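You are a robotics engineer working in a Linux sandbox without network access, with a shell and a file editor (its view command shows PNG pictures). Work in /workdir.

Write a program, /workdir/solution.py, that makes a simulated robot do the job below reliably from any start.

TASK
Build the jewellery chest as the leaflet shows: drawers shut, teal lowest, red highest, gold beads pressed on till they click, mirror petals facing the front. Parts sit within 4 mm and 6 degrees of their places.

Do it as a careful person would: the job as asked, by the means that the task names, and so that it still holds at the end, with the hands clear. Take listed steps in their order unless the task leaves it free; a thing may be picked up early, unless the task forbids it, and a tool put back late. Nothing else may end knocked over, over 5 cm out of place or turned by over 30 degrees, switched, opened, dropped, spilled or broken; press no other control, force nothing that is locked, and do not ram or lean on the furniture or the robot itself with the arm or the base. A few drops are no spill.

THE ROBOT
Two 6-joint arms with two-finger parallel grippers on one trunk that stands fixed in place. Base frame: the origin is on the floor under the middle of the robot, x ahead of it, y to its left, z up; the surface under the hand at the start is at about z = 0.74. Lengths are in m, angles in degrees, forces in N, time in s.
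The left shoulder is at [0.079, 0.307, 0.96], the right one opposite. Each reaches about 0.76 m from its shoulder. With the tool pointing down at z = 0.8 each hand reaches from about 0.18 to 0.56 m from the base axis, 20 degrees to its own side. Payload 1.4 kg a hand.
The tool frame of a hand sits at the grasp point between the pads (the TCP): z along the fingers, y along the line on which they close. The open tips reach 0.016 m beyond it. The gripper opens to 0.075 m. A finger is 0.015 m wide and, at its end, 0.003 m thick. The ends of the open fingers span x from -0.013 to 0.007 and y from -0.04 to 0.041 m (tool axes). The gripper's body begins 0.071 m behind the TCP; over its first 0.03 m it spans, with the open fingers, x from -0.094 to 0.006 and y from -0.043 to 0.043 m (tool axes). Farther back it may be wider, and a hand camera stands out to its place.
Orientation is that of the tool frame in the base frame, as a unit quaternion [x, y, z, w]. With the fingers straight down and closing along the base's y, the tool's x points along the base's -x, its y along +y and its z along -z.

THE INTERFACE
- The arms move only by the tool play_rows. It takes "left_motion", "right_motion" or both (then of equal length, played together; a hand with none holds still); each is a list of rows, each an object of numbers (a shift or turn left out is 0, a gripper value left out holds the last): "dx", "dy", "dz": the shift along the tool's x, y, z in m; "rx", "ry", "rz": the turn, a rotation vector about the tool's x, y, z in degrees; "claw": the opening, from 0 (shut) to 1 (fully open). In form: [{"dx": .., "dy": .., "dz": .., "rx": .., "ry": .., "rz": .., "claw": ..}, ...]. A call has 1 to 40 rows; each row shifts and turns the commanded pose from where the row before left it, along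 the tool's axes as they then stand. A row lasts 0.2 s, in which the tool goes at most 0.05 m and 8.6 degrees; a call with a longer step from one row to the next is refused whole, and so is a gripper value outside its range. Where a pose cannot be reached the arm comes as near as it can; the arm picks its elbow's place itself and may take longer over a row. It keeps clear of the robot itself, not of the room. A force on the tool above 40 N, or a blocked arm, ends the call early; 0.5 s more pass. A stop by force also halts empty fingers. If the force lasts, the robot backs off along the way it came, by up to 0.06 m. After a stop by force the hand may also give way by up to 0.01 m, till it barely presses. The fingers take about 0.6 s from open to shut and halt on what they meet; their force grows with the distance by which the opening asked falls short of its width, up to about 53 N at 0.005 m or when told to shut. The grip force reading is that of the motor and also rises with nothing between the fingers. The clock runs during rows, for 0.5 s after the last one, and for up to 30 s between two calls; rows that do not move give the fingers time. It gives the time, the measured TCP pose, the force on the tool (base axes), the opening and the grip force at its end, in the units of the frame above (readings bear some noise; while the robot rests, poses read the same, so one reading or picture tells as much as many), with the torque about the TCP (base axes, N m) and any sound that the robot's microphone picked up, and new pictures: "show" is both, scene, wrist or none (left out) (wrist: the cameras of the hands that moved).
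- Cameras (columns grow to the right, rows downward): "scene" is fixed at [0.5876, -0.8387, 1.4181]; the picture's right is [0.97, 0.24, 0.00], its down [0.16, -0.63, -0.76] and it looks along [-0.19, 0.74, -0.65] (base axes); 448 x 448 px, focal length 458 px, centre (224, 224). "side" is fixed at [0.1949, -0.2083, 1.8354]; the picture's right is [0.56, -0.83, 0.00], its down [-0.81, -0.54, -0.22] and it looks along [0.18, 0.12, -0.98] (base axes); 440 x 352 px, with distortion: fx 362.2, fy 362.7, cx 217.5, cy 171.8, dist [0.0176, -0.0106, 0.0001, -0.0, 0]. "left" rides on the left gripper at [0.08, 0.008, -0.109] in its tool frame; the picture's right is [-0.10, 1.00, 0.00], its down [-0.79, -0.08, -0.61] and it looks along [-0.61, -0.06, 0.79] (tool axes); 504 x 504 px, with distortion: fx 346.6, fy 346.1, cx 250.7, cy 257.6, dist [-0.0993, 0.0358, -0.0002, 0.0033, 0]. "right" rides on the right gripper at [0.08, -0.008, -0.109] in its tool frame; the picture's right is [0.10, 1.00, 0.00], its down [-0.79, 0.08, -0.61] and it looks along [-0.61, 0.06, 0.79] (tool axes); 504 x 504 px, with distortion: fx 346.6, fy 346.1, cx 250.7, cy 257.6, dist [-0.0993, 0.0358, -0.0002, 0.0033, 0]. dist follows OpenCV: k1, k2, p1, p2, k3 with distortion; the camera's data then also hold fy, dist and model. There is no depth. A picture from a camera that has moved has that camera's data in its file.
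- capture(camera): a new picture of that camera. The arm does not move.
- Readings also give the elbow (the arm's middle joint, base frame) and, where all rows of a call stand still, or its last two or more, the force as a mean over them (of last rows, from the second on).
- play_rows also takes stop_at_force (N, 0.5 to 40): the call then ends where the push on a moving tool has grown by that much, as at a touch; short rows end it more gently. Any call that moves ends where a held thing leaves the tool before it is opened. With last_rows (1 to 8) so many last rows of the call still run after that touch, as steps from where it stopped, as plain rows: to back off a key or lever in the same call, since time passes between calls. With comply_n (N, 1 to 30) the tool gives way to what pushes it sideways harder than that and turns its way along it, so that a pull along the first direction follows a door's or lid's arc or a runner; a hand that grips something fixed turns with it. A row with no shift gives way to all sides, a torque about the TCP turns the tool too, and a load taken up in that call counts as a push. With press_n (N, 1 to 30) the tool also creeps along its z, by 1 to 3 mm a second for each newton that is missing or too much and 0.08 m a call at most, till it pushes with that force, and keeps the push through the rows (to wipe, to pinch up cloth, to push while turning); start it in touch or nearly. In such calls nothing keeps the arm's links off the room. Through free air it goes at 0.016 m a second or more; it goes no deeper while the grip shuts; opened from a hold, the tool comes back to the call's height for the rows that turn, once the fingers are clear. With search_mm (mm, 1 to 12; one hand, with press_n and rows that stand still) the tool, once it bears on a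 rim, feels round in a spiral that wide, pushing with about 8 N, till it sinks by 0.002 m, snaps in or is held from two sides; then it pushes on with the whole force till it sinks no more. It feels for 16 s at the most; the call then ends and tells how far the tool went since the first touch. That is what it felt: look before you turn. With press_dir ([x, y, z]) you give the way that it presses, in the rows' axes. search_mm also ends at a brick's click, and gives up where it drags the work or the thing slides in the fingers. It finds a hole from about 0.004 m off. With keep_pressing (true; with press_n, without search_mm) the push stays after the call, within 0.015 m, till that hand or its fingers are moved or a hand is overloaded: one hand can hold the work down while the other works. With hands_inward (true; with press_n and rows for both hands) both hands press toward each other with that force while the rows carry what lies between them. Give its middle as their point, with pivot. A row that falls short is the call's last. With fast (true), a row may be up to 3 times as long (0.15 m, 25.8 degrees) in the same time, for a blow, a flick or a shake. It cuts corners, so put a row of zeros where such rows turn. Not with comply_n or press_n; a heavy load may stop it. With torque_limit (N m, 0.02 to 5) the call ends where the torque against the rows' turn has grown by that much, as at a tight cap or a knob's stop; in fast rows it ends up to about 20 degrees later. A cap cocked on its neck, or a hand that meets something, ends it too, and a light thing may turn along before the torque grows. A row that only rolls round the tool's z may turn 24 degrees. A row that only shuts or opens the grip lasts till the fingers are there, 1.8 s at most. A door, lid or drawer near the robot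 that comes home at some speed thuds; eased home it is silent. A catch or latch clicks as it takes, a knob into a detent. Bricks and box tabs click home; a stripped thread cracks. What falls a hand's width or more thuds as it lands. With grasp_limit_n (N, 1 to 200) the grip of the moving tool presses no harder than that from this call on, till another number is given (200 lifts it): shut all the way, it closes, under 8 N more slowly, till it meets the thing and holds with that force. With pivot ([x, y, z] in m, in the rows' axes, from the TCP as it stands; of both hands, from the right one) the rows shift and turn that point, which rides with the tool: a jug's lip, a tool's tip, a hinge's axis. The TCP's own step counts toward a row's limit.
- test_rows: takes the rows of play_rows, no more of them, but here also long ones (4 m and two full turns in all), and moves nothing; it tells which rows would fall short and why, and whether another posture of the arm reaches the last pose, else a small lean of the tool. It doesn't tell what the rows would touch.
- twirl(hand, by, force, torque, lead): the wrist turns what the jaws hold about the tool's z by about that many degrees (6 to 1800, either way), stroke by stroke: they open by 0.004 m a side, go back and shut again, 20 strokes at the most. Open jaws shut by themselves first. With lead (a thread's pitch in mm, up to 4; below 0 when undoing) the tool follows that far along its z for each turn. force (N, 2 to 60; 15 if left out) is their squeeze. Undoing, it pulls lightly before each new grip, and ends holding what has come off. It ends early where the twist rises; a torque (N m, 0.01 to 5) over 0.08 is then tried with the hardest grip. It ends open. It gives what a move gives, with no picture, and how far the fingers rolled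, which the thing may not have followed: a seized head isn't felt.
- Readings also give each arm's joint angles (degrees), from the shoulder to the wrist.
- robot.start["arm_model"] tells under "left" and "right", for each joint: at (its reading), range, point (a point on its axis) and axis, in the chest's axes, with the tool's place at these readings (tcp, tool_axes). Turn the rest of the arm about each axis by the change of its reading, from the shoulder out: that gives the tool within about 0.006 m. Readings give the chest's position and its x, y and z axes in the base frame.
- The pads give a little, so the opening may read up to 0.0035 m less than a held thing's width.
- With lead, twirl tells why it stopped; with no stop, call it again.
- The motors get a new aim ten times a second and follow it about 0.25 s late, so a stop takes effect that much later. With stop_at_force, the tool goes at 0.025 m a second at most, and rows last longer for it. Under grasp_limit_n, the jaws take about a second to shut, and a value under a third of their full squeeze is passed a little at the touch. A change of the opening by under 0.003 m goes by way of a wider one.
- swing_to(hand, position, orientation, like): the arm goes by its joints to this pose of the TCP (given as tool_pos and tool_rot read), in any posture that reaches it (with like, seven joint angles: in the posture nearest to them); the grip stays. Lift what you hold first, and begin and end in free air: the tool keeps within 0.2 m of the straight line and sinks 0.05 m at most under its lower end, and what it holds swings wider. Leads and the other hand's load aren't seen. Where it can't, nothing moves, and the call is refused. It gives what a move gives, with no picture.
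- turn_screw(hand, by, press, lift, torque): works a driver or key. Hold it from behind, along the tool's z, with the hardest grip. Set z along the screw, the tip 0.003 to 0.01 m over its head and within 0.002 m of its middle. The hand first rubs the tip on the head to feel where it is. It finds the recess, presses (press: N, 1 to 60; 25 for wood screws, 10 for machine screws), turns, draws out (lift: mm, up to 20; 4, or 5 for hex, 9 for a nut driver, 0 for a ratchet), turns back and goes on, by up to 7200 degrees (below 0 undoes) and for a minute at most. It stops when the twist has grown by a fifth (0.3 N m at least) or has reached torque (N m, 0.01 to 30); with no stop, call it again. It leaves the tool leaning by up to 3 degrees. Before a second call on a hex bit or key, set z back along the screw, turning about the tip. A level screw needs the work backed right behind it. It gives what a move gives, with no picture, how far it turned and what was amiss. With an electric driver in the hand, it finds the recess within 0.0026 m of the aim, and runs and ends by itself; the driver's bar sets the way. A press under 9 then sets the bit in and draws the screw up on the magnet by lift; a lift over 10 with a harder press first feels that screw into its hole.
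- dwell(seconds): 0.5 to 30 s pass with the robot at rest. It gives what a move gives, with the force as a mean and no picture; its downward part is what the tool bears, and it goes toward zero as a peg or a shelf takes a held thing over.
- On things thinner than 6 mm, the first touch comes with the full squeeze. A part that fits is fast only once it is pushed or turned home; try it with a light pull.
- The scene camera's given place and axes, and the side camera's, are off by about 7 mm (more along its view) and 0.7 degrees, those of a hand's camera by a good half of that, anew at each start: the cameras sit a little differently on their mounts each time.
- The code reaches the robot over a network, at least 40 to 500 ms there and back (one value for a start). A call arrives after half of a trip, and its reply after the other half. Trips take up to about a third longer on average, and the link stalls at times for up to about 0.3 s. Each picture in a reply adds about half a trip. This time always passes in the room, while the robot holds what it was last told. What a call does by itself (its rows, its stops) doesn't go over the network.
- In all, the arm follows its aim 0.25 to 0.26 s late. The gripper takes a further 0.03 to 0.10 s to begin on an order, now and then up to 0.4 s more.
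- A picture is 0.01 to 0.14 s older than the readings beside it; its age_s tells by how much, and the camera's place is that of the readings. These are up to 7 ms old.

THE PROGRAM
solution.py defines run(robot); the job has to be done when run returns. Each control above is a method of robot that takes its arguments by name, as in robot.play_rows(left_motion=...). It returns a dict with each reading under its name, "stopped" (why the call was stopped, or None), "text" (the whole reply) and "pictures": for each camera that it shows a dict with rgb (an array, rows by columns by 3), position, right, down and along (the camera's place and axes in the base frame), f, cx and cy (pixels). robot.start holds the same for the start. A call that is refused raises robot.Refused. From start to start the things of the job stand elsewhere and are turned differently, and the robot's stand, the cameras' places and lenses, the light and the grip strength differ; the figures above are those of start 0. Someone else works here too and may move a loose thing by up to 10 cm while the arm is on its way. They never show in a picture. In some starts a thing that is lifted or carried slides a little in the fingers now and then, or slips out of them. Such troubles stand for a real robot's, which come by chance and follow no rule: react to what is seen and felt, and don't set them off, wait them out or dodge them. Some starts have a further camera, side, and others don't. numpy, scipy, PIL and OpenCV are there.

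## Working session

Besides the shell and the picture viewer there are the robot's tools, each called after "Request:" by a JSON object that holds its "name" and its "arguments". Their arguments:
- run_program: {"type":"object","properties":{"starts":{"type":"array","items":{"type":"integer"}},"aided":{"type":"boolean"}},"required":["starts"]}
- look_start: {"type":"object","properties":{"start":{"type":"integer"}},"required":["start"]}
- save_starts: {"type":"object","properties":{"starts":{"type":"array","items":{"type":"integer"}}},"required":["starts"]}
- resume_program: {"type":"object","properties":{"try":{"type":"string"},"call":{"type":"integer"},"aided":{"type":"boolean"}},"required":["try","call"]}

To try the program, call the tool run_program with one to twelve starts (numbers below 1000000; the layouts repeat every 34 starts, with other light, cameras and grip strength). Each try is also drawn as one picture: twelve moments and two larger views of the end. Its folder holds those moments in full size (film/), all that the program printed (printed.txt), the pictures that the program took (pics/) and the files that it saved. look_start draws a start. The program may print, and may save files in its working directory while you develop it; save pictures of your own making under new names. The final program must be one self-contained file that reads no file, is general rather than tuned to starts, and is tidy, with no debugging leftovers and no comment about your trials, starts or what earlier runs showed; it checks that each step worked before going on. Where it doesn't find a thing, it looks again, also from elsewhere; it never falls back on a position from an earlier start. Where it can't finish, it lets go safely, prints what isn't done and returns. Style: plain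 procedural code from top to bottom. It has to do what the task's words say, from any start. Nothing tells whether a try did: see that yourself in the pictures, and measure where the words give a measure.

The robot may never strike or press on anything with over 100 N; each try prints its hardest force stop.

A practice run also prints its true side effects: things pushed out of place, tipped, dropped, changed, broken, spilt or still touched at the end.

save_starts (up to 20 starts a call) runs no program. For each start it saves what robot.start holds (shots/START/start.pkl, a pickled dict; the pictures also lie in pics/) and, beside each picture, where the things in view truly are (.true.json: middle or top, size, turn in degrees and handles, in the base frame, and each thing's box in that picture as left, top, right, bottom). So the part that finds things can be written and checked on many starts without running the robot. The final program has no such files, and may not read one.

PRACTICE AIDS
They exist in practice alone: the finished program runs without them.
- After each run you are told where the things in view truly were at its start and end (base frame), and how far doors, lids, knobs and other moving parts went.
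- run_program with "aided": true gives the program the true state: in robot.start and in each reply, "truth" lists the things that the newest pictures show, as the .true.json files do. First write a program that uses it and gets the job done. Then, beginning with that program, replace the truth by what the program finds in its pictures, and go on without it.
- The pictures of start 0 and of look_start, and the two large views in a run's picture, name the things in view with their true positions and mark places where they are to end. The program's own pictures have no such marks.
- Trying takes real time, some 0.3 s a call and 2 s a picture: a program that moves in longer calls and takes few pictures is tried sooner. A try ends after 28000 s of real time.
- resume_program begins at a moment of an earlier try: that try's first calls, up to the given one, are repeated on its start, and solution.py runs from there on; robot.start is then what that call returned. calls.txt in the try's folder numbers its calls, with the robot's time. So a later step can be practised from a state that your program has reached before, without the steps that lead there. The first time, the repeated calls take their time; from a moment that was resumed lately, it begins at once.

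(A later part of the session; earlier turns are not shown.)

```bash
cd /workdir; cat src/f_move.py src/e_parts.py
```

```text
# ---------------------------------------------------------------- the state of the work

def new_world(robot):
    """A part's pose is in the work frame, or in the tool frame of the hand that holds it.

    A part that is "known" is kept clear of; it is "sure" once it has been seen there."""
    world = {"robot": robot, "chance": np.random.default_rng(0), "snapped": False, "watcher": None,
             "arms": {hand: new_arm(robot.start, hand) for hand in HANDS},
             "parts": {name: {"kind": kind, "shape": SHAPES[kind], "pose": part_pose(place, yaw), "holder": None,
                              "known": name in LAYOUT, "sure": name in ("jig", "plinth"), "fallen": False, "tried": []}
                       for name, (kind, place, yaw) in {**LAYOUT, **STREWN}.items()}}
    note(world, robot.start)
    for arm in world["arms"].values():
        arm.update(aim=arm["q"], stray=True, bias=np.zeros(6), local=np.eye(4), board=pose((500, 0, 748)))
    return world


def note(world, reply):
    world["reply"] = reply
    on, off = (reply.get("text", "").rfind(sound) for sound in ("snap", "pop"))
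    if on != off:
        world["snapped"] = on > off
    for hand, arm in world["arms"].items():
        arm["q"], arm["gap"] = joints_for(arm["foot"], read_pose(reply, hand)), 1000 * reply[hand + "_finger_gap"]
    return reply


def tool_at(arm, q=None):
    """The tool's true pose in the work frame at joint angles as read, by default the present ones."""
    q = arm["q"] if q is None else q
    return forward(arm["local"] @ true_base(arm), q + bend_of(arm, q))[0]


def joints_to(arm, T):
    """The joint readings at which the tool truly is at T."""
    q = joints_for(arm["local"] @ true_base(arm), T)
    return q - bend_of(arm, q - bend_of(arm, q))


def joint_margin(arm, q):
    """Degrees to the nearest joint limit, by the readings or truly."""
    return np.min([np.minimum(each - LIMITS[:, 0], LIMITS[:, 1] - each).min(-1) for each in (q, q + bend_of(arm, q))], 0)


def pose_of(world, name):
    part = world["parts"][name]
    return part["pose"] if part["holder"] is None else tool_at(world["arms"][part["holder"]]) @ part["pose"]


def held_by(world, hand):
    return [name for name, part in world["parts"].items() if part["holder"] == hand]


def part_bodies(world, but=()):
    return [(part["shape"], pose_of(world, name)) for name, part in world["parts"].items() if part["known"] and name not in but]


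def between_arms(world):
    return np.mean([true_base(arm)[:3, 3] for arm in world["arms"].values()], 0)


def obstacles(world, but=()):
    return [(TABLE, np.eye(4)), (TRUNK, pose(between_arms(world)))] + part_bodies(world, but)


def hand_bodies(T, gap):
    return [(PALM, T)] + [(FINGERS[side], T @ pose(Y * side * gap / 2)) for side in (-1, 1)] + [(MOUNT, T)]


def arm_bodies(arm, q=None, gap=None, as_read=False):
    q = arm["q"] if q is None else q
    tool, links = forward(arm["foot"], q) if as_read else forward(arm["local"] @ true_base(arm), q + bend_of(arm, q))
    return hand_bodies(tool, arm["gap"] if gap is None else gap) + [(FOREARM, links[..., 2, :, :]), (WRIST, links[..., 3, :, :])]


def skin_of(bodies, stride=1):
    return np.concatenate([apply(T, shape["skin"][::stride]) for shape, T in bodies], -2)


def guarded(arm, q, enough, stride):
    """How far these postures are from where the robot's own guard, going by the readings, keeps the hand off its trunk."""
    tool, trunk = forward(arm["foot"], q)[0], [(TRUNK, pose(arm["foot"][:3, 3] * (1, 0, 1)))]
    return np.min([clearance(apply(tool, shape["skin"][::2 * stride]), trunk, enough + margin).min(-1) - margin
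                   for shape, margin in ((PALM, 18), (MOUNT, 5))], 0)


def room(arm, q, gap, bodies, load=(), enough=30, stride=1):
    """How clear of the bodies the arm and its load stay, for each of these postures; a stride makes it a quick guess."""
    own = arm_bodies(arm, q, gap)
    tool, corners = own[0][1], np.vstack([apply(T, shape["corners"]) for shape, T in bodies])[::stride]
    spare = [clearance(skin_of(own + [(shape, tool @ T) for shape, T in load], stride), bodies, enough).min(-1),
             clearance(apply(inverse(tool), corners), hand_bodies(np.eye(4), gap) + list(load), enough).min(-1)]
    return np.min(spare + [guarded(arm, q, enough, stride) for shape, _ in bodies if shape is TRUNK], 0)


def leeway(arm, q, other, other_q, enough=30, stride=1):
    """How far these postures are from where the robot's own guard, going by the readings, parts the arms."""
    own, others = arm_bodies(arm, q, as_read=True), arm_bodies(other, other_q, as_read=True)
    return np.minimum(clearance(skin_of(own, stride), others[4:], enough + 15).min(-1),
                      clearance(skin_of(own[4:], stride), others[:3], enough + 15).min(-1)) - 15


def free_room(world, hand, q, gap, **fineness):
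    """How clear of everything, the other arm included, this arm and what it holds stay."""
    arm, other, held = world["arms"][hand], world["arms"][OTHER[hand]], held_by(world, hand)
    load = [(world["parts"][name]["shape"], world["parts"][name]["pose"]) for name in held]
    return np.minimum(room(arm, q, gap, obstacles(world, held) + arm_bodies(other), load, **fineness),
                      leeway(arm, q, other, other["q"], **fineness))


# ---------------------------------------------------------------- moving

# By this much each joint's command has to lead before the joint follows.  An arm's "aim" is its
# command in joint angles, and its "bias" the lead that it needs besides, against its weight.
FRICTION = np.array([0.2, 0.5, 0.6, 0.6, 0.4, 0.4])


def paced(arm, corners, speed):
    """Joint angles row by row along a path in joint space, easing in and out; speed in mm a row, for all legs or for each."""
    dense = np.vstack([np.linspace(a, b, 12, endpoint=False) for a, b in zip(corners[:-1], corners[1:])] + [corners[-1]])
    poses = forward(arm["foot"], dense)[0]
    steps = difference(poses[1:], poses[:-1])
    spans = np.maximum(length(steps[:, :3]), 5.5 * length(steps[:, 3:])).reshape(-1, 12)
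    rows = np.r_[0, np.cumsum(spans / np.reshape(speed, (-1, 1)) + 1e-9)]
    count = int(np.ceil(rows[-1])) + (2 if rows[-1] > 2 else 0)
    shares = np.cumsum(np.minimum(np.minimum(np.arange(count), np.arange(count)[::-1]) + 1, 3))
    return np.stack([np.interp(shares / shares[-1] * rows[-1], rows, column) for column in dense.T], 1)


def play(world, hand, aims, claw=None, **options):
    """Commands these joint angles, one a row.  Tells whether all rows were played."""
    arm = world["arms"][hand]
    for first in range(0, len(aims), 40):
        chunk = np.array(aims[first:first + 40])
        poses = forward(arm["foot"], np.vstack([arm["aim"], chunk]))[0]
        rows = [dict(zip(("dx", "dy", "dz", "rx", "ry", "rz"), map(float, np.r_[step[:3, 3] / 1000, turn_of(step)])))
                for step in inverse(poses[:-1]) @ poses[1:]]
        if claw is not None:
            rows[0]["claw"] = float(np.clip(claw / 75, 0, 1))
        try:
            reply = note(world, world["robot"].play_rows(**{hand + "_motion": rows}, **options))
        except world["robot"].Refused:
            return False
        if reply["stopped"] or "short by" in reply["text"]:
            arm["aim"], arm["stray"] = arm["q"] + (0 if "measured one" in reply["text"] else arm["bias"]), True
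            return False
        arm["aim"] = chunk[-1]
    return True


def set_claw(world, hand, gap):
    play(world, hand, [world["arms"][hand]["aim"]] * 3, gap)


def resync(world, hand):
    """Sets the commanded pose anew to where the hand is; for free air only."""
    arm = world["arms"][hand]
    T = forward(arm["foot"], arm["q"])[0]
    try:
        reply = world["robot"].swing_to(hand=hand, position=(T[:3, 3] / 1000).tolist(), like=world["reply"][hand + "_joint angles"],
                                        orientation=Rotation.from_matrix(T[:3, :3]).as_quat().tolist())
    except world["robot"].Refused:
        return
    arm["aim"], arm["stray"] = arm["q"], False
    note(world, reply)


def glide(world, hand, T, speed=10):
    """Moves the tool straight to T, leading each joint by its friction."""
    arm = world["arms"][hand]
    way = joints_to(arm, nudged(tool_at(arm), np.linspace(0, 1, 7)[:, None] * difference(T, tool_at(arm))))
    lead = arm["bias"] + FRICTION * np.clip(np.diff(way, axis=0) / 0.02, -1, 1)
    return play(world, hand, paced(arm, np.vstack([arm["aim"], way[0] + lead[0], way[1:] + lead]), speed))


def stroke(world, hand, T, way, back, beyond=0.0):
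    """Draws back from T and comes forward along the way, so that each joint stops from a known side."""
    arm = world["arms"][hand]
    start, end = joints_to(arm, shifted(T, np.outer([-back, beyond], way)))
    lead = FRICTION * np.where(end - start > -0.02, 1, -1)
    drawn = paced(arm, np.array([arm["aim"], start + arm["bias"] - 1.8 * lead]), 14)
    forth = np.linspace(start, end, 2 + int((back + beyond) / 6)) + arm["bias"] + lead
    return play(world, hand, np.vstack([drawn, drawn[-1], forth]))


def arrive(world, hand, T, way, back, within):
    """Strokes up to T until the tool stops that near it, learning the arm's bias meanwhile.  Backs off if blocked."""
    arm = world["arms"][hand]
    bias = arm["bias"]
    for gain, blocked in ((1.0, 15), (0.7, 7), (0.6, 6), (0.5, 6), (0.5, 6)):
        if not stroke(world, hand, T, way, back):
            return False
        miss = difference(tool_at(arm), T)
        if length(miss[:3]) > blocked:
            arm["bias"] = 0.7 * bias
            glide(world, hand, shifted(tool_at(arm), -back * way))
            return False
        close = length(miss[:3]) < within and length(miss[3:]) < 0.8
        arm["bias"] = arm["bias"] + (0.5 if close else gain) * np.clip(joints_to(arm, T) - arm["q"], -2, 2)
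        if close:
            break
    return length(miss[:3]) < 2 * within + 1


def within_limits(q):
    return np.clip(q, LIMITS[:, 0] + 5, LIMITS[:, 1] - 5)


def way_out(world, hand, q, gap):
    """Postures that lead from this one, in short steps, away from what is near."""
    arm, way, spare = world["arms"][hand], [q], free_room(world, hand, q[None], gap, enough=70, stride=2)[0]
    while spare < 55 and len(way) < 8:
        shifts = max(20, 0.8 * spare) * unit(world["chance"].normal(size=(30, 3)) + 0.3 * Z)
        tried = within_limits(joints_to(arm, shifted(tool_at(arm, way[-1]), shifts)))
        found = free_room(world, hand, tried, gap, enough=70, stride=3)
        best = np.argmax(found + 0.15 * shifts[:, 2])
        if found[best] < spare - 3:
            break
        way, spare = way + [tried[best]], found[best]
    return np.array(way)


def detour(world, hand, ends, gap):
    """Corners of a way between two postures that keeps well clear of things."""
    out, back = (way_out(world, hand, q, gap) for q in ends)
    sizes = np.linspace(0, 40, 36)
    swerves = sizes[:, None] * (world["chance"].normal(size=(36, 6)) * (0.3, 0.5, 0.6, 0.6, 0.3, 0.3) + (0, -0.8, 0.2, 0.4, 0, 0))
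    middles = within_limits(np.linspace(out[-1], back[-1], 6)[[1, 4], None] + swerves)
    ways = np.vstack([np.linspace(out[-1], middles[0], 6)[1:], np.linspace(*middles, 10)[1:-1], np.linspace(middles[1], back[-1], 6)[:-1]])
    best = np.argmax(free_room(world, hand, ways, gap, enough=55, stride=7).min(0) - sizes / 3)
    return np.vstack([out, middles[:, best], back[::-1]])


def travel(world, hand, goal, claw=None):
    """Takes the arm through free air to these joint angles, the more slowly the nearer it comes to things."""
    arm = world["arms"][hand]
    gap, ends = max(arm["gap"], claw or 0), np.array([arm["q"], goal])
    for wanted, growth in ((45, 0.3), (30, 0.15), (25, 0.1), (18, 0.05), (12, 0.03), (10, 0.02)):
        way = np.vstack([ends[0], paced(arm, ends if wanted > 40 else detour(world, hand, ends, gap), 14)])
        spare = free_room(world, hand, way, gap, enough=75, stride=2)
        from_ends = length(tool_at(arm, way)[:, None, :3, 3] - tool_at(arm, ends)[:, :3, 3])
        at_ends = spare[[0, -1]] - np.clip(0.35 * spare[[0, -1]], 1.5, 6)
        if (spare > np.minimum(wanted, (at_ends + growth * from_ends).min(1))).all():
            break
    else:
        return False
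    if arm["stray"] and spare[0] > 15:
        resync(world, hand)
    arm["local"] = np.eye(4)
    speed = np.clip(ndimage.minimum_filter1d(spare, 3)[1:] / 1.7 - 2, 6, 42)
    rows = paced(arm, np.vstack([arm["aim"], way[1:] + arm["bias"]]), speed)
    return play(world, hand, np.vstack([rows, rows[-1]]), claw)


def park(world, hand):
    rest = np.array([20 if hand == "left" else -20, -15, 0, 75, 0, 0.0])
    return np.abs(world["arms"][hand]["q"] - rest).max() < 4 or travel(world, hand, rest)


def make_way(world, hand, postures):
    """Parks the other arm unless it is well out of this one's way to the postures."""
    arm, other = world["arms"][hand], world["arms"][OTHER[hand]]
    way = np.vstack([np.linspace(arm["q"], postures[0], 9), postures])
    load = [(world["parts"][name]["shape"], world["parts"][name]["pose"]) for name in held_by(world, hand)]
    spare = np.minimum(room(arm, way, 75, arm_bodies(other), load, 50, 2), leeway(arm, way, other, other["q"], 50, 2))
    return (spare[:3].min() > spare[0] - 3 and spare[3:].min() > 45) or park(world, OTHER[hand])


# ---------------------------------------------------------------- the kit and the hands

def jig_shape():
    arms = (((53, 64), (41, 70)), ((35, 53), (59, 70)))
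    return new_shape([("card", box(a * np.array(x), b * np.array(y), (0, 10))) for x, y in arms for a in (-1, 1) for b in (-1, 1)]
                     + [("card", box((2, 52), (122, 264), (0, 17))), ("card", box((-129, -97), (122, 264), (0, 13)))])


def plinth_shape():
    slots = [((-13.5, 16.5), (41.35, 46.65)), ((-13.5, 16.5), (-46.65, -41.35)), ((34.35, 39.65), (-15, 15))]
    return new_shape([("marble", box((-52, 52), (-58, 58), (0, 22)))], [("slot", box(x, y, (21.95, 22.05))) for x, y in slots])


def tab(half, root, tip):
    """A tab that tapers on all sides towards its tip."""
    return "card", np.vstack([box((-half, half), (-2.4, 2.4), (root, tip + 3 * np.sign(root - tip))),
                              box((1.7 - half, half - 1.7), (-0.5, 0.5), (tip,))])


def panel_shape(half, runners):
    pieces = [("faced", box((-half, half), (-2.5, 2.5), (0, 108.5))), tab(14.5, 0, -15), tab(14.5, 108.5, 115.5)]
    return new_shape(pieces + [("card", box((-31, 31), (-9.5, -2.5), (z - 4, z))) for z in runners])


def top_shape():
    return new_shape([("marble", box((-47, 47), (-55, 55), (0, 11))), ("gold", box((9, 27), (-50, 50), (11, 22)))],
                     [("slot", box((15.25, 20.75), (y - 6.5, y + 6.5), (21.95, 22.05))) for y in (-36.5, 0, 36.5)])


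def drawer_shape(colour):
    sides = [np.array([[x, side * y, z] for x, y in ((0, 37), (0, 40), (63, 40), (66.5, 37.5), (66.5, 37)) for z in (0.5, 30.5)])
             for side in (-1, 1)]
    peg = apply(pose((-5, 0, 16.5), turn(-Y * 90)), lathed([(3, 0), (3, 8), (2, 9.5)], 8))
    return new_shape([(colour, box((-5, 0), (-45, 45), (0, 33))), ("card", box((63.5, 66.5), (-37, 37), (0.5, 30.5))),
                      ("card", box((0, 63.5), (-37, 37), (0.5, 3.5))), ("card", peg)] + [("card", side) for side in sides])


def petal_shape(scale):
    outline = scale * np.array([(10, 0), (15, 2.5), (18.5, 6.5), (20.5, 12.5), (21.3, 20), (20.5, 31.5), (18, 41.5),
                                (13.5, 51.5), (7, 61.5), (0.3, 69)])
    return new_shape([("faced", plate(outline, (-3, 2.5))), tab(6, 0, -10.5)])


def finger_pieces(side, gap=0):
    """From sections of (height, far side, thickness); the side towards the camera is straight."""
    sections = [np.array([[x, side * (y + gap / 2), z] for x in (far, 6.3) for y in (0, thick)])
                for z, far, thick in ((16, -5, 1.6), (-3, -20, 5), (-23, -36, 11), (-42, -58, 20), (-60, -88, 23))]
    return [("hand", np.vstack(pair)) for pair in zip(sections[:-1], sections[1:])]


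SHAPES = {
    "jig": jig_shape(), "plinth": plinth_shape(), "side": panel_shape(38, (36, 72)), "back": panel_shape(40.5, ()),
    "top": top_shape(), "teal": drawer_shape("teal"), "purple": drawer_shape("purple"), "red": drawer_shape("red"),
    "bead": new_shape([("gold", lathed([(5.8, -7.5), (8.2, -4.5), (9.25, -1.5), (9.25, 1.5), (8.2, 4.5), (5.8, 7.5)]))], step=1.2),
    "tall": petal_shape(1.0), "short": petal_shape(0.66),
}
FINGERS = {side: new_shape(finger_pieces(side), step=3.5) for side in (-1, 1)}
PALM = new_shape([("hand", box((-94, 8), (-44, 44), (-82, -60))), ("hand", box((-78, -10), (-33, 33), (-200, -82)))], step=7)
MOUNT = new_shape([("hand", box((-10, 76), (-13, 13), (-124, -112))), ("hand", box((76, 104), (-20, 20), (-130, -101)))], step=6)

FOREARM = new_shape([("hand", np.vstack([box((-35, 30), (-36, 36), (-35, 75)), box((215, 280), (-36, 36), (25, 95))]))], step=9)
WRIST = new_shape([("hand", box((0, 108), (-36, 36), (-35, 92)))], step=8)
TRUNK = new_shape([("hand", box((-200, 100), (-425, 425), (-175, -100))), ("hand", box((-200, 0), (-130, 130), (-300, 800)))]
                  + [("hand", box((-90, 90), (y - 90, y + 90), (-100, 30))) for y in (-300, 300)], step=100)
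TABLE = new_shape([("card", box((-230, 500), (-700, 700), (-60, 0))),
                   ("card", np.vstack([box((122, 390), (-340, 340), (0,)), box((240, 330), (-340, 340), (262,))]))], step=100)

# Where the kit is laid out: kind, place and turn.  Each part is looked for before it is touched.
LAYOUT = {
    "jig": ("jig", (0, 0, 0), 0), "plinth": ("plinth", (0, 0, 0), 0),
    "first side panel": ("side", (27, 135, 17.5), 0), "second side panel": ("side", (27, 193, 17.5), 0),
    "back panel": ("back", (27, 251, 17.5), 0),
    "tall petal": ("tall", (-113, 135, 13), 0), "first short petal": ("short", (-113, 193, 13), 0),
    "second short petal": ("short", (-113, 251, 13), 0),
    "teal drawer": ("teal", (-128, -165, 0), 0), "purple drawer": ("purple", (2, -165, 0), 0), "red drawer": ("red", (2, -295, 0), 0),
}
# The parts that lie about freely, and where the search for them begins.
STREWN = {"top": ("top", (-60, 370, 0), 0), "first bead": ("bead", (-108, -265, 7.5), 0),
          "second bead": ("bead", (-108, -315, 7.5), 0), "third bead": ("bead", (-108, -365, 7.5), 0)}
```

```bash
cd /workdir; cat src/i_find.py src/g_look.py src/h_fit.py
```

```text
# ---------------------------------------------------------------- finding parts

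def spread_doubt(part, shift, height, tilt, spin):
    """A doubt about a part's pose; a bead's turn does not show, so it is left alone."""
    turns = np.array([tilt, tilt, spin]) * (part["kind"] != "bead")
    return np.diag(np.r_[shift, shift, height, turns] ** 2)


def resting_poses(shape):
    """The poses in which a shape lies steadily on the board."""
    hull, centre, poses = ConvexHull(shape["corners"]), shape["faces"][:, 0].mean(0), []
    for plane in np.unique(hull.equations.round(3) + 0.0, axis=0):
        down, height = unit(plane[:3]), -(plane[:3] @ centre + plane[3])
        R = Rotation.align_vectors([-Z], [down])[0].as_matrix()
        corners = (shape["corners"] - centre) @ R.T
        footing = corners[corners[:, 2] < 1 - height, :2]
        if -ConvexHull(footing, qhull_options="QJ").equations[:, 2].max() > 0.3 * height:
            if all(T[2, :3] @ R[2] < 0.995 for T in poses):
                poses.append(pose(Z * height - R @ centre, R))
    return sorted(poses, key=lambda T: -T[2, 2])


def colour_match(view, shape, poses, free):
    """For each pose: how well the faces' colours show in the picture's free parts, and how much of them is in view."""
    eyes = apply(inverse(poses), view["pose"][None, :3, 3])
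    scores, shares = [], []
    for colour in np.unique(shape["face colours"]):
        faces = shape["faces"][shape["face colours"] == colour]
        faces = faces[np.random.default_rng(0).permutation(len(faces))[:90]]
        facing = np.maximum((unit(eyes - faces[:, 0]) * faces[:, 1]).sum(2), 0) + 1e-6
        pixels = pixels_of(view, apply(poses, faces[:, 0]))
        seen = facing * in_picture(view, pixels) * sample(free, pixels)
        scores.append(((seen * sample(view["like"][colour], pixels)).sum(1) + 0.2 * (facing - seen).sum(1)) / facing.sum(1))
        shares.append(seen.sum(1) / facing.sum(1))
    return np.prod(scores, 0) ** (1 / len(scores)), np.mean(shares, 0)


def search(world, view, name, middle):
    """Poses on the board, around the middle, at which the part's colours show; the best first."""
    shape, chance = world["parts"][name]["shape"], np.random.default_rng(0)
    free, size = 1 - silhouette(view, screens_in(world, view, [name])), length(shape["high"] - shape["low"])
    step, yaws = min(size / 6, 14), np.arange(0, 360, 20 if size > 40 else 360)
    x, y, yaw = (each.ravel() for each in np.meshgrid(*[middle[k] + np.arange(-150, 151, step) for k in (0, 1)], yaws))
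    places = np.c_[x, y, 0 * x, 0 * x, 0 * x, yaw]
    places = places[(x > -250) & (x < 115) & in_picture(view, pixels_of(view, places[:, :3]))]
    found = []
    for rest in resting_poses(shape)[:None if world["parts"][name]["fallen"] else 1] if len(places) else []:
        tried = places
        for spread in (1, 0.5, 0.25, 0):
            scores = colour_match(view, shape, nudged(np.eye(4), tried) @ rest, free)[0]
            best = tried[np.argsort(-scores)[:1 + int(20 * spread)]]
            noise = spread * chance.normal(size=(500, 6)) * (step / 2, step / 2, 0, 0, 0, 10)
            tried = np.vstack([best, best[chance.integers(len(best), size=500)] + noise])
        found.append((scores.max(), nudged(np.eye(4), best[0]) @ rest))
    return [T for score, T in sorted(found, key=lambda each: -each[0]) if score > 0.4]


def refit(world, view, name, doubt, T=None, by_colour=True):
    """Fits a free part to the view.  Gives the pose if its edges and colours show there, else None."""
    part, screens = world["parts"][name], screens_in(world, view, [name])
    T, support = fit_bodies([(view, screens)], [(part["shape"], part["pose"] if T is None else T)], doubt)
    colour, share = colour_match(view, part["shape"], T[None], 1 - silhouette(view, screens))
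    coloured = colour[0] - 0.2 * (1 - share[0]) > 0.4 * share[0]
    return T if support > (0.45 if coloured else 0.85 if by_colour else 0.6) else None


def recognise(world, view, name, middle):
    """Looks in the view for a part, where it is taken to be or else around the middle."""
    part = world["parts"][name]
    T = refit(world, view, name, spread_doubt(part, 2.5, 1, 1.5, 2)) if part["known"] else None
    for guess in search(world, view, name, middle) if T is None and middle is not None else []:
        T = refit(world, view, name, spread_doubt(part, 4, 1.5, 2.5, 5), guess)
        if T is not None:
            break
    if T is not None:
        part.update(pose=T, known=True, sure=True)
    return T is not None


def find(world, name):
    """Looks for a part where it was last, then ever farther around, from changing sides.  Notes what else shows."""
    part = world["parts"][name]
    last = apply(part["pose"], (part["shape"]["low"] + part["shape"]["high"]) / 2)
    spots = sorted((np.array([x, y, 10.0]) for x in (-140, 20) for y in range(-420, 421, 140)), key=lambda spot: length(spot - last))
    for count, spot in enumerate([last, last] + spots):
        nearer = min(HANDS, key=lambda hand: length(true_base(world["arms"][hand])[:3, 3] - spot))
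        for hand in (nearer, OTHER[nearer])[::-1 if count == 1 else 1]:
            view = park(world, OTHER[hand]) and look_at(world, hand, spot, steep=60, distance=260 if count else 230, but=[name])
            if view:
                break
        if view and recognise(world, view, name, spot):
            for other, each in world["parts"].items():
                place = each["pose"][:3, 3]
                if not (each["sure"] or each["holder"]) and in_picture(view, pixels_of(view, place), 40):
                    recognise(world, view, other, None if each["known"] else place)
            return True
    part["known"] = False
    return False


# ---------------------------------------------------------------- looking

LOCAL_DOUBT = np.diag([0.8, 0.8, 0.5, 0.1, 0.1, 0.15]) ** 2


def add_tones(world, view, ground):
    """How like each of the kit's colours each pixel is, judged against the colour of the board."""
    if ground is not None:
        world[view["camera"] + " ground"] = ground
    tone = view["log"] - world.get(view["camera"] + " ground", np.median(view["log"], (0, 1))).astype(np.float32)
    light, warm, green = tone.mean(2), tone[..., 0] - tone[..., 2], tone[..., 1] - tone[..., ::2].mean(2)
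    plain = ramp(np.abs(green - 0.03), 0.17, 0.11)
    card, grey = plain * ramp(warm, 0.28, 0.42), plain * ramp(light + 2.5 * warm, 0.12, 0.32) * ramp(warm, 0.42, 0.28)
    view["like"] = {"card": card, "marble": grey, "faced": card + grey,
                    "white": ramp(light, 0.15, 0.4) * ramp(warm, 0.5, 0.35),
                    "gold": ramp(warm, 0.65, 0.82) * ramp(green, 0.08, 0.17),
                    "teal": ramp(green - warm, 0.18, 0.32) * ramp(green, 0.05, 0.11),
                    "purple": ramp(green, -0.09, -0.18) * ramp(warm, 0.35, 0.2),
                    "red": ramp(green, -0.1, -0.2) * ramp(warm, 0.25, 0.4)}


def ramp(values, low, high):
    return np.clip((values - low) / (high - low), 0, 1)


def silhouette(view, bodies):
    """A picture that is 1 where the bodies show."""
    image = np.zeros(view["rgb"].shape[:2], np.float32)
    for shape, T in bodies:
        for piece in shape["pieces"]:
            corners = apply(T, piece)
            if ((corners - view["pose"][:3, 3]) @ view["pose"][:3, 2]).min() > 5:
                outline = cv2.convexHull(np.rint(8 * pixels_of(view, corners).clip(-3000, 3000)).astype(np.int32))
                cv2.fillConvexPoly(image, outline, 1, shift=3)
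    return image


def whole_squares(view, spread):
    """The shift of the camera by whole squares that puts the plinth and its jig where they show."""
    white, wood = view["like"]["white"], view["like"]["card"]
    plinth, jig = (SHAPES[name]["faces"][SHAPES[name]["faces"][:, 1, 2] > 0.9, 0] for name in ("plinth", "jig"))
    around = np.array([[x, y, 0] for x in range(-95, 100, 6) for y in range(-100, 101, 6) if abs(x + 3) > 78 or abs(y) > 80], float)
    reach = np.arange(-np.ceil(3 * spread / GRID), np.ceil(3 * spread / GRID) + 1) * GRID
    shifts = np.array([[x, y, 0] for x in reach for y in reach])
    free = 1 - silhouette(view, view["hand"])
    scores = np.zeros(len(shifts))
    for points, image in ((plinth, white), (jig[np.abs(jig[:, 1]) < 80], wood), (around, 1 - np.maximum(white, wood))):
        pixels = pixels_of(view, points - shifts[:, None])
        seen = in_picture(view, pixels) * sample(free, pixels)
        scores += (seen * (2 * sample(image, pixels) - 1)).mean(1)
    second, best = np.argsort(scores)[-2:]
    return shifts[best] if scores[best] > 0.8 and scores[best] > scores[second] + 0.3 else None


def place_view(world, view, T):
    """Takes T for the camera's pose, and with that for the pose of its hand."""
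    arm = world["arms"][view["camera"]]
    arm["local"] = T @ inverse(true_camera(arm, arm["q"])[0])
    view.update(pose=T, hand=hand_bodies(tool_at(arm), arm["gap"])[:3])


def screens_in(world, view, but=()):
    return view["hand"] + arm_bodies(world["arms"][OTHER[view["camera"]]]) + part_bodies(world, but)


def look(world, hand):
    """A picture from this hand, placed by the board's grid; what that shows corrects the arm's model."""
    arm = world["arms"][hand]
    view = new_view(world["robot"].capture(camera=hand)["pictures"][hand])
    camera, A = true_camera(arm, arm["q"])
    view.update(camera=hand, placed=False, doubt=A @ arm["doubt"] @ A.T + LOCAL_DOUBT)
    place_view(world, view, arm["local"] @ camera)
    spread = np.sqrt(np.diag(view["doubt"]))
    pixels, normals = pale_lines(view)
    rays, eye = rays_of(view, pixels) @ view["pose"][:3, :3].T, view["pose"][:3, 3]
    spots = eye + rays * eye[2] / np.maximum(-rays[:, 2:], 0.01)
    keep = (np.abs(spots[:, :2] - (-48, 0)) < (155, 405) + 2 * spread[:2]).all(1)
    keep[keep] = ~hidden(spots[keep], eye, screens_in(world, view) if spread[:2].max() < 10 else view["hand"], 1.0)
    pixels, normals = pixels[keep], normals[keep]
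    found = grid_fit(view, pixels, normals, view["pose"], (max(2, spread[2]), max(0.4, spread[3:].max())))
    add_tones(world, view, np.median(sample(view["log"], pixels + 3.5 * normals), 0) if found else None)
    if found and spread[:2].max() > 4:
        place_view(world, view, found[0])
        shift = whole_squares(view, spread[:2].max())
        found = None if shift is None else (shifted(found[0], shift), found[1])
        place_view(world, view, camera)
    if found:
        seen, weight = found[0], found[1] / 4 + 1e-6 * np.eye(6)
        view["miss"] = miss = difference(seen, camera)
        if miss @ np.linalg.solve(np.linalg.inv(weight) + view["doubt"], miss) < 120:
            arm["sightings"].append((arm["q"], seen, np.linalg.inv(np.linalg.inv(weight) + LOCAL_DOUBT)))
            learn_errors(arm)
            view.update(placed=True, doubt=np.linalg.inv(weight + np.linalg.inv(view["doubt"])))
            place_view(world, view, nudged(camera, view["doubt"] @ weight @ miss))
    return view


def viewpoint(world, hand, targets, heading=None, steep=55, distance=190, but=(), wanted=22, athwart=np.zeros(3), along=None):
    """Joint angles from which this hand's camera sees each group of points, as nearly as wished.

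    It may be wished to look athwart one direction and along another, either way."""
    arm, targets = world["arms"][hand], np.array(targets, float, ndmin=3)
    middle, base = targets.mean((0, 1)), true_base(arm)[:3, 3]
    natural = np.degrees(np.arctan2(middle[1] - base[1], middle[0] - base[0]))
    azimuth, elevation, far, aside, above = world["chance"].uniform((-110, 0, 0, -25, 0), (110, 88, 0.8, 25, 26), (6000, 5)).T
    azimuth, towards = natural + azimuth, (turn((natural + azimuth)[:, None] * Z) @ turn(elevation[:, None] * Y))[..., 0]
    tools = pose(R=turn((azimuth + aside)[:, None] * Z) @ turn((elevation - above - 52)[:, None] * Y) @ tool_pose((0, 0, 0))[:3, :3])
    eyes = middle - distance * np.exp(far)[:, None] * towards
    tools = shifted(tools, eyes - (tools @ arm["camera"])[:, :3, 3])
    q, seen = joints_to(arm, tools), apply(inverse(tools @ arm["camera"])[:, None], targets)
    across, down = np.moveaxis(seen[..., :2] / seen[..., 2:], -1, 0)
    in_view = (np.abs(across) < np.where(down < -0.13, 0.68, 0.24)) & (down > -0.68) & (down < 0.4)
    cost = (abs(azimuth - (natural if heading is None else heading)) / 40 + abs(elevation - steep) / 25 + 4 * far + abs(above - 14) / 30
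            + 6 * (towards @ athwart) ** 2 + np.maximum(12 - joint_margin(arm, q), 0) / 8)
    if along is not None:
        cost += 8 * np.maximum(0.7 - np.abs(towards @ along), 0)
    least = cost + 10 * (1 - in_view.mean(2)).sum(1)
    usable = np.nonzero(joint_margin(arm, q) > 2)[0]
    usable, screens = usable[np.argsort(least[usable])][:800], part_bodies(world, but) + arm_bodies(world["arms"][OTHER[hand]])
    best = np.inf, None
    for batch in np.split(usable, range(100, len(usable), 100)):
        if len(batch) == 0 or least[batch[0]] > best[0] - 3 * len(targets):
            break
        for i in batch[free_room(world, hand, q[batch], 75, enough=wanted + 5, stride=7) > wanted + 2][:30]:
            shows = in_view[i] & ~hidden(targets.reshape(-1, 3), eyes[i], screens, -0.5).reshape(in_view[i].shape)
            total = cost[i] + 10 * (1 - shows.mean(1)).sum()
            if total < best[0] and free_room(world, hand, q[[i]], 75)[0] > wanted:
                best = total, q[i]
    return best[1]


def outline_near(world, names, spot):
    """Some points on these parts' edges, mostly near the spot."""
    points = np.vstack([apply(pose_of(world, name), world["parts"][name]["shape"]["edges"][:, 0]) for name in names])
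    near = np.exp(-length(points - spot) / 30)
    return world["chance"].choice(points, 30, p=near / near.sum())


def look_at(world, hand, targets, **wishes):
    goal = viewpoint(world, hand, targets, **wishes)
    return look(world, hand) if goal is not None and travel(world, hand, goal, claw=75) else None


# ---------------------------------------------------------------- fitting shapes to pictures

# A pose's score is the share of its edges on contrast, plus this much for the right colours
# next to them, less this much for each squared standard deviation from where it was expected.
COLOUR_WEIGHT, DOUBT_WEIGHT = 0.5, 0.005


def strength(change):
    """The size of a change in the logarithms of red, green and blue; that of hue counts more."""
    light = change.mean(-1)
    return np.sqrt(light ** 2 + 3 * ((change - light[..., None]) ** 2).sum(-1))


def edge_evidence(view, shape, T, pivot, screens, steps):
    """For each point on the shape's visible edges: how a nudge about the pivot moves it across the
    edge, and at the given steps (pixels) across, the picture's contrast and how well the colours next to it fit."""
    eye, edges = view["pose"][:3, 3], shape["edges"] @ T[:3, :3].T
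    points = edges[:, 0] + T[:3, 3]
    facing = (edges[:, 2:] * unit(eye - points)[:, None]).sum(2) > 0.02
    use = (facing[:, 0] != facing[:, 1]) | (facing.all(1) & ((edges[:, 2] * edges[:, 3]).sum(1) < 0.65))
    use &= in_picture(view, pixels_of(view, points), 5) & ((points - eye) @ view["pose"][:3, 2] > 25)
    use[use] = ~(hidden(points[use], eye, [(shape, T)], -0.2) | hidden(points[use], eye, screens, 1.2))
    points, edges, facing, colours = points[use], edges[use], facing[use], shape["edge colours"][use]
    pixels = pixels_of(view, points)
    slopes = np.stack([pixels_of(view, points + 0.1 * axis) - pixels for axis in (X, Y, Z)], 2) / 0.1
    along = (slopes @ edges[:, 1, :, None])[..., 0]
    long_enough = length(along) > 0.25 * np.abs(slopes).max((1, 2))
    along = unit(along + 1e-9)
    across = along[:, ::-1] * [-1, 1]
    by_shift = (across[:, None] @ slopes)[:, 0]
    A = np.c_[by_shift, np.radians(cross(points - pivot, by_shift))]
    line = pixels[:, None] + steps[:, None] * across[:, None]
    tones = np.array([[sample(view["log"], line + (a * across + b * along)[:, None]) for b in (-2, 0, 2)] for a in (-0.7, 0.7)])
    contrast = np.maximum(strength((tones[1] - tones[0]).mean(0)) - 0.25 * strength((tones[:, 2] - tones[:, 0]).mean(0)), 0)
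    fitting = np.zeros_like(contrast)
    for k in (0, 1):
        inward = (unit(cross(cross(edges[:, 3 - k], edges[:, 2 + k]), edges[:, 2 + k])) * by_shift).sum(1)
        inside, outside = (line + (offset[:, None] * across)[:, None] for offset in (np.clip(2 * inward, -2, 2), -2 * np.sign(inward)))
        for colour in set(colours[:, k]) & set(view.get("like", ())):
            rows = (colours[:, k] == colour) & facing[:, k]
            within, beyond = (sample(view["like"][colour], spots[rows]) for spots in (inside, outside))
            fitting[rows] += np.where(facing[rows, 1 - k, None], within / 2, within - beyond / 2)
    return A[long_enough], contrast[long_enough], fitting[long_enough], pixels[long_enough]


def crests(contrast):
    """Contrast scaled to 0 .. 1 where it peaks across the edge, 0 elsewhere."""
    return (contrast >= ndimage.maximum_filter1d(contrast, 5, axis=1)) * contrast ** 2 / (contrast ** 2 + 0.05 ** 2)


def shares_of(A, doubt):
    """Weights of the edge points: more for those that alone tell of some nudge."""
    pull = (A @ np.linalg.solve(np.eye(6) + doubt @ A.T @ A * 5 / len(A), doubt) * A).sum(1)
    pull = 1 + np.minimum(pull / pull.mean(), 6)
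    return pull / pull.sum()


def rough_steps(A, contrast, fitting, steps, doubt, offset, width):
    """Distinct nudges with high scores, the best first, by a random search that narrows from `width` pixels to one.

    The offset is the nudge already made."""
    chance, peaks, shares = np.random.default_rng(0), crests(contrast), shares_of(A, doubt)
    values, vectors = np.linalg.eigh(doubt)
    root, pitch = vectors * np.sqrt(np.maximum(values, 1e-9)), steps[1] - steps[0]
    A, centre, best = A @ root, np.linalg.solve(root, offset), np.zeros((1, 6))
    for blur in np.geomspace(width, 1, 2 + int(2.3 * np.log(width))):
        span, pull = 1.5 * blur / pitch, A * np.sqrt(shares)[:, None]
        kernel = -(np.arange(-int(span), int(span) + 1) / (span + 0.1)) ** 2
        table = ndimage.grey_dilation(peaks, structure=kernel[None], mode="nearest") + COLOUR_WEIGHT * fitting
        spread = np.linalg.cholesky(np.linalg.inv(np.eye(6) + pull.T @ pull / (1.2 * blur) ** 2))
        if blur == width and not offset.any():
            spread = 1.2 * np.eye(6)
        tried = np.vstack([best, best[chance.integers(len(best), size=1500)] + chance.normal(size=(1500, 6)) @ spread.T])
        index = np.clip(((tried @ A.T - steps[0]) / pitch + 0.5).astype(int), 0, len(steps) - 1)
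        scores = table[np.arange(len(A)), index] @ shares - DOUBT_WEIGHT * ((tried + centre) ** 2).sum(1)
        tried, best = tried[np.argsort(-scores)[:300]], []
        while len(tried) and len(best) < 30:
            best.append(tried[0])
            tried = tried[length((tried - tried[0]) @ pull.T) > (blur / 2 if blur > 1.01 else 2)]
        best = np.array(best)
    return best @ root.T


def settle(evidence, guess, T, doubt, views):
    """From a rough pose to the nearest good one: its score, the pose, and the share of its edges that show."""
    wide, near = np.arange(-14, 14, 0.7), np.arange(-4, 4.1, 0.5)
    for width in (None, 2, 1.5, 1.2):
        A, contrast, fitting = evidence(T, near if width else wide)
        if len(A) < 12:
            return -np.inf, guess, 0.0
        if width is None:
            T = nudged(T, rough_steps(A, contrast, fitting, wide, doubt, difference(T, guess), 2.3)[0])
            continue
        peaks, rows = crests(contrast), np.arange(len(A))
        index = (peaks * np.sqrt(contrast) * np.exp(-0.5 * (near / width) ** 2))[:, 1:-1].argmax(1) + 1
        before, peak, after = (contrast[rows, index + k] for k in (-1, 0, 1))
        miss = near[index] + 0.5 * np.clip(0.5 * (after - before) / np.maximum(2 * peak - before - after, 1e-6), -1, 1)
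        step, offset, peaks = np.zeros(6), difference(T, guess), peaks[rows, index]
        for _ in range(3):
            trust = peaks / (1 + ((miss - A @ step) / (0.5 * width)) ** 2) ** 2 * min(1, 20 * views / len(A)) / 0.5 ** 2
            H = A.T @ (A * trust[:, None])
            step = np.linalg.solve(np.eye(6) + doubt @ H, doubt @ (A.T @ (trust * miss) + H @ offset)) - offset
        T = nudged(T, step)
    shares, miss, offset = shares_of(A, doubt), miss - A @ step, difference(T, guess)
    score = shares @ (peaks * np.maximum(1 - (miss / 2) ** 2, 0) + COLOUR_WEIGHT * fitting[:, len(near) // 2])
    return score - DOUBT_WEIGHT * offset @ np.linalg.pinv(doubt) @ offset, T, shares @ ((np.abs(miss) < 1.2) & (peaks > 0.3))


def fit_bodies(sights, bodies, doubt):
    """Moves the (shape, pose) bodies as one, within the doubt about the first, till their edges meet the pictures'.

    sights are (view, screening bodies) pairs.  Gives the first body's pose, and the share of the edges that show there."""
    def evidence(T, steps):
        moved = [(shape, T @ inverse(guess) @ each) for shape, each in bodies]
        found = [edge_evidence(view, *body, T[:3, 3], screens + moved[:i] + moved[i + 1:], steps)
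                 for view, screens in sights for i, body in enumerate(moved)]
        return [np.vstack(column) for column in zip(*found)][:3]

    guess = bodies[0][1]
    A = evidence(guess, np.zeros(1))[0]
    if len(A) < 12:
        return guess, 0.0
    spread = np.sqrt((A @ doubt * A).sum(1))
    reach = np.clip(4 + 3 * spread.max(), 6, 80)
    steps = np.arange(-reach, reach, 0.7)
    rough = rough_steps(*evidence(guess, steps), steps, doubt, np.zeros(6), max(1.5, 0.45 * spread.mean()))
    return max((settle(evidence, guess, nudged(guess, step), doubt, len(sights)) for step in rough[:3]), key=lambda each: each[0])[1:]
```

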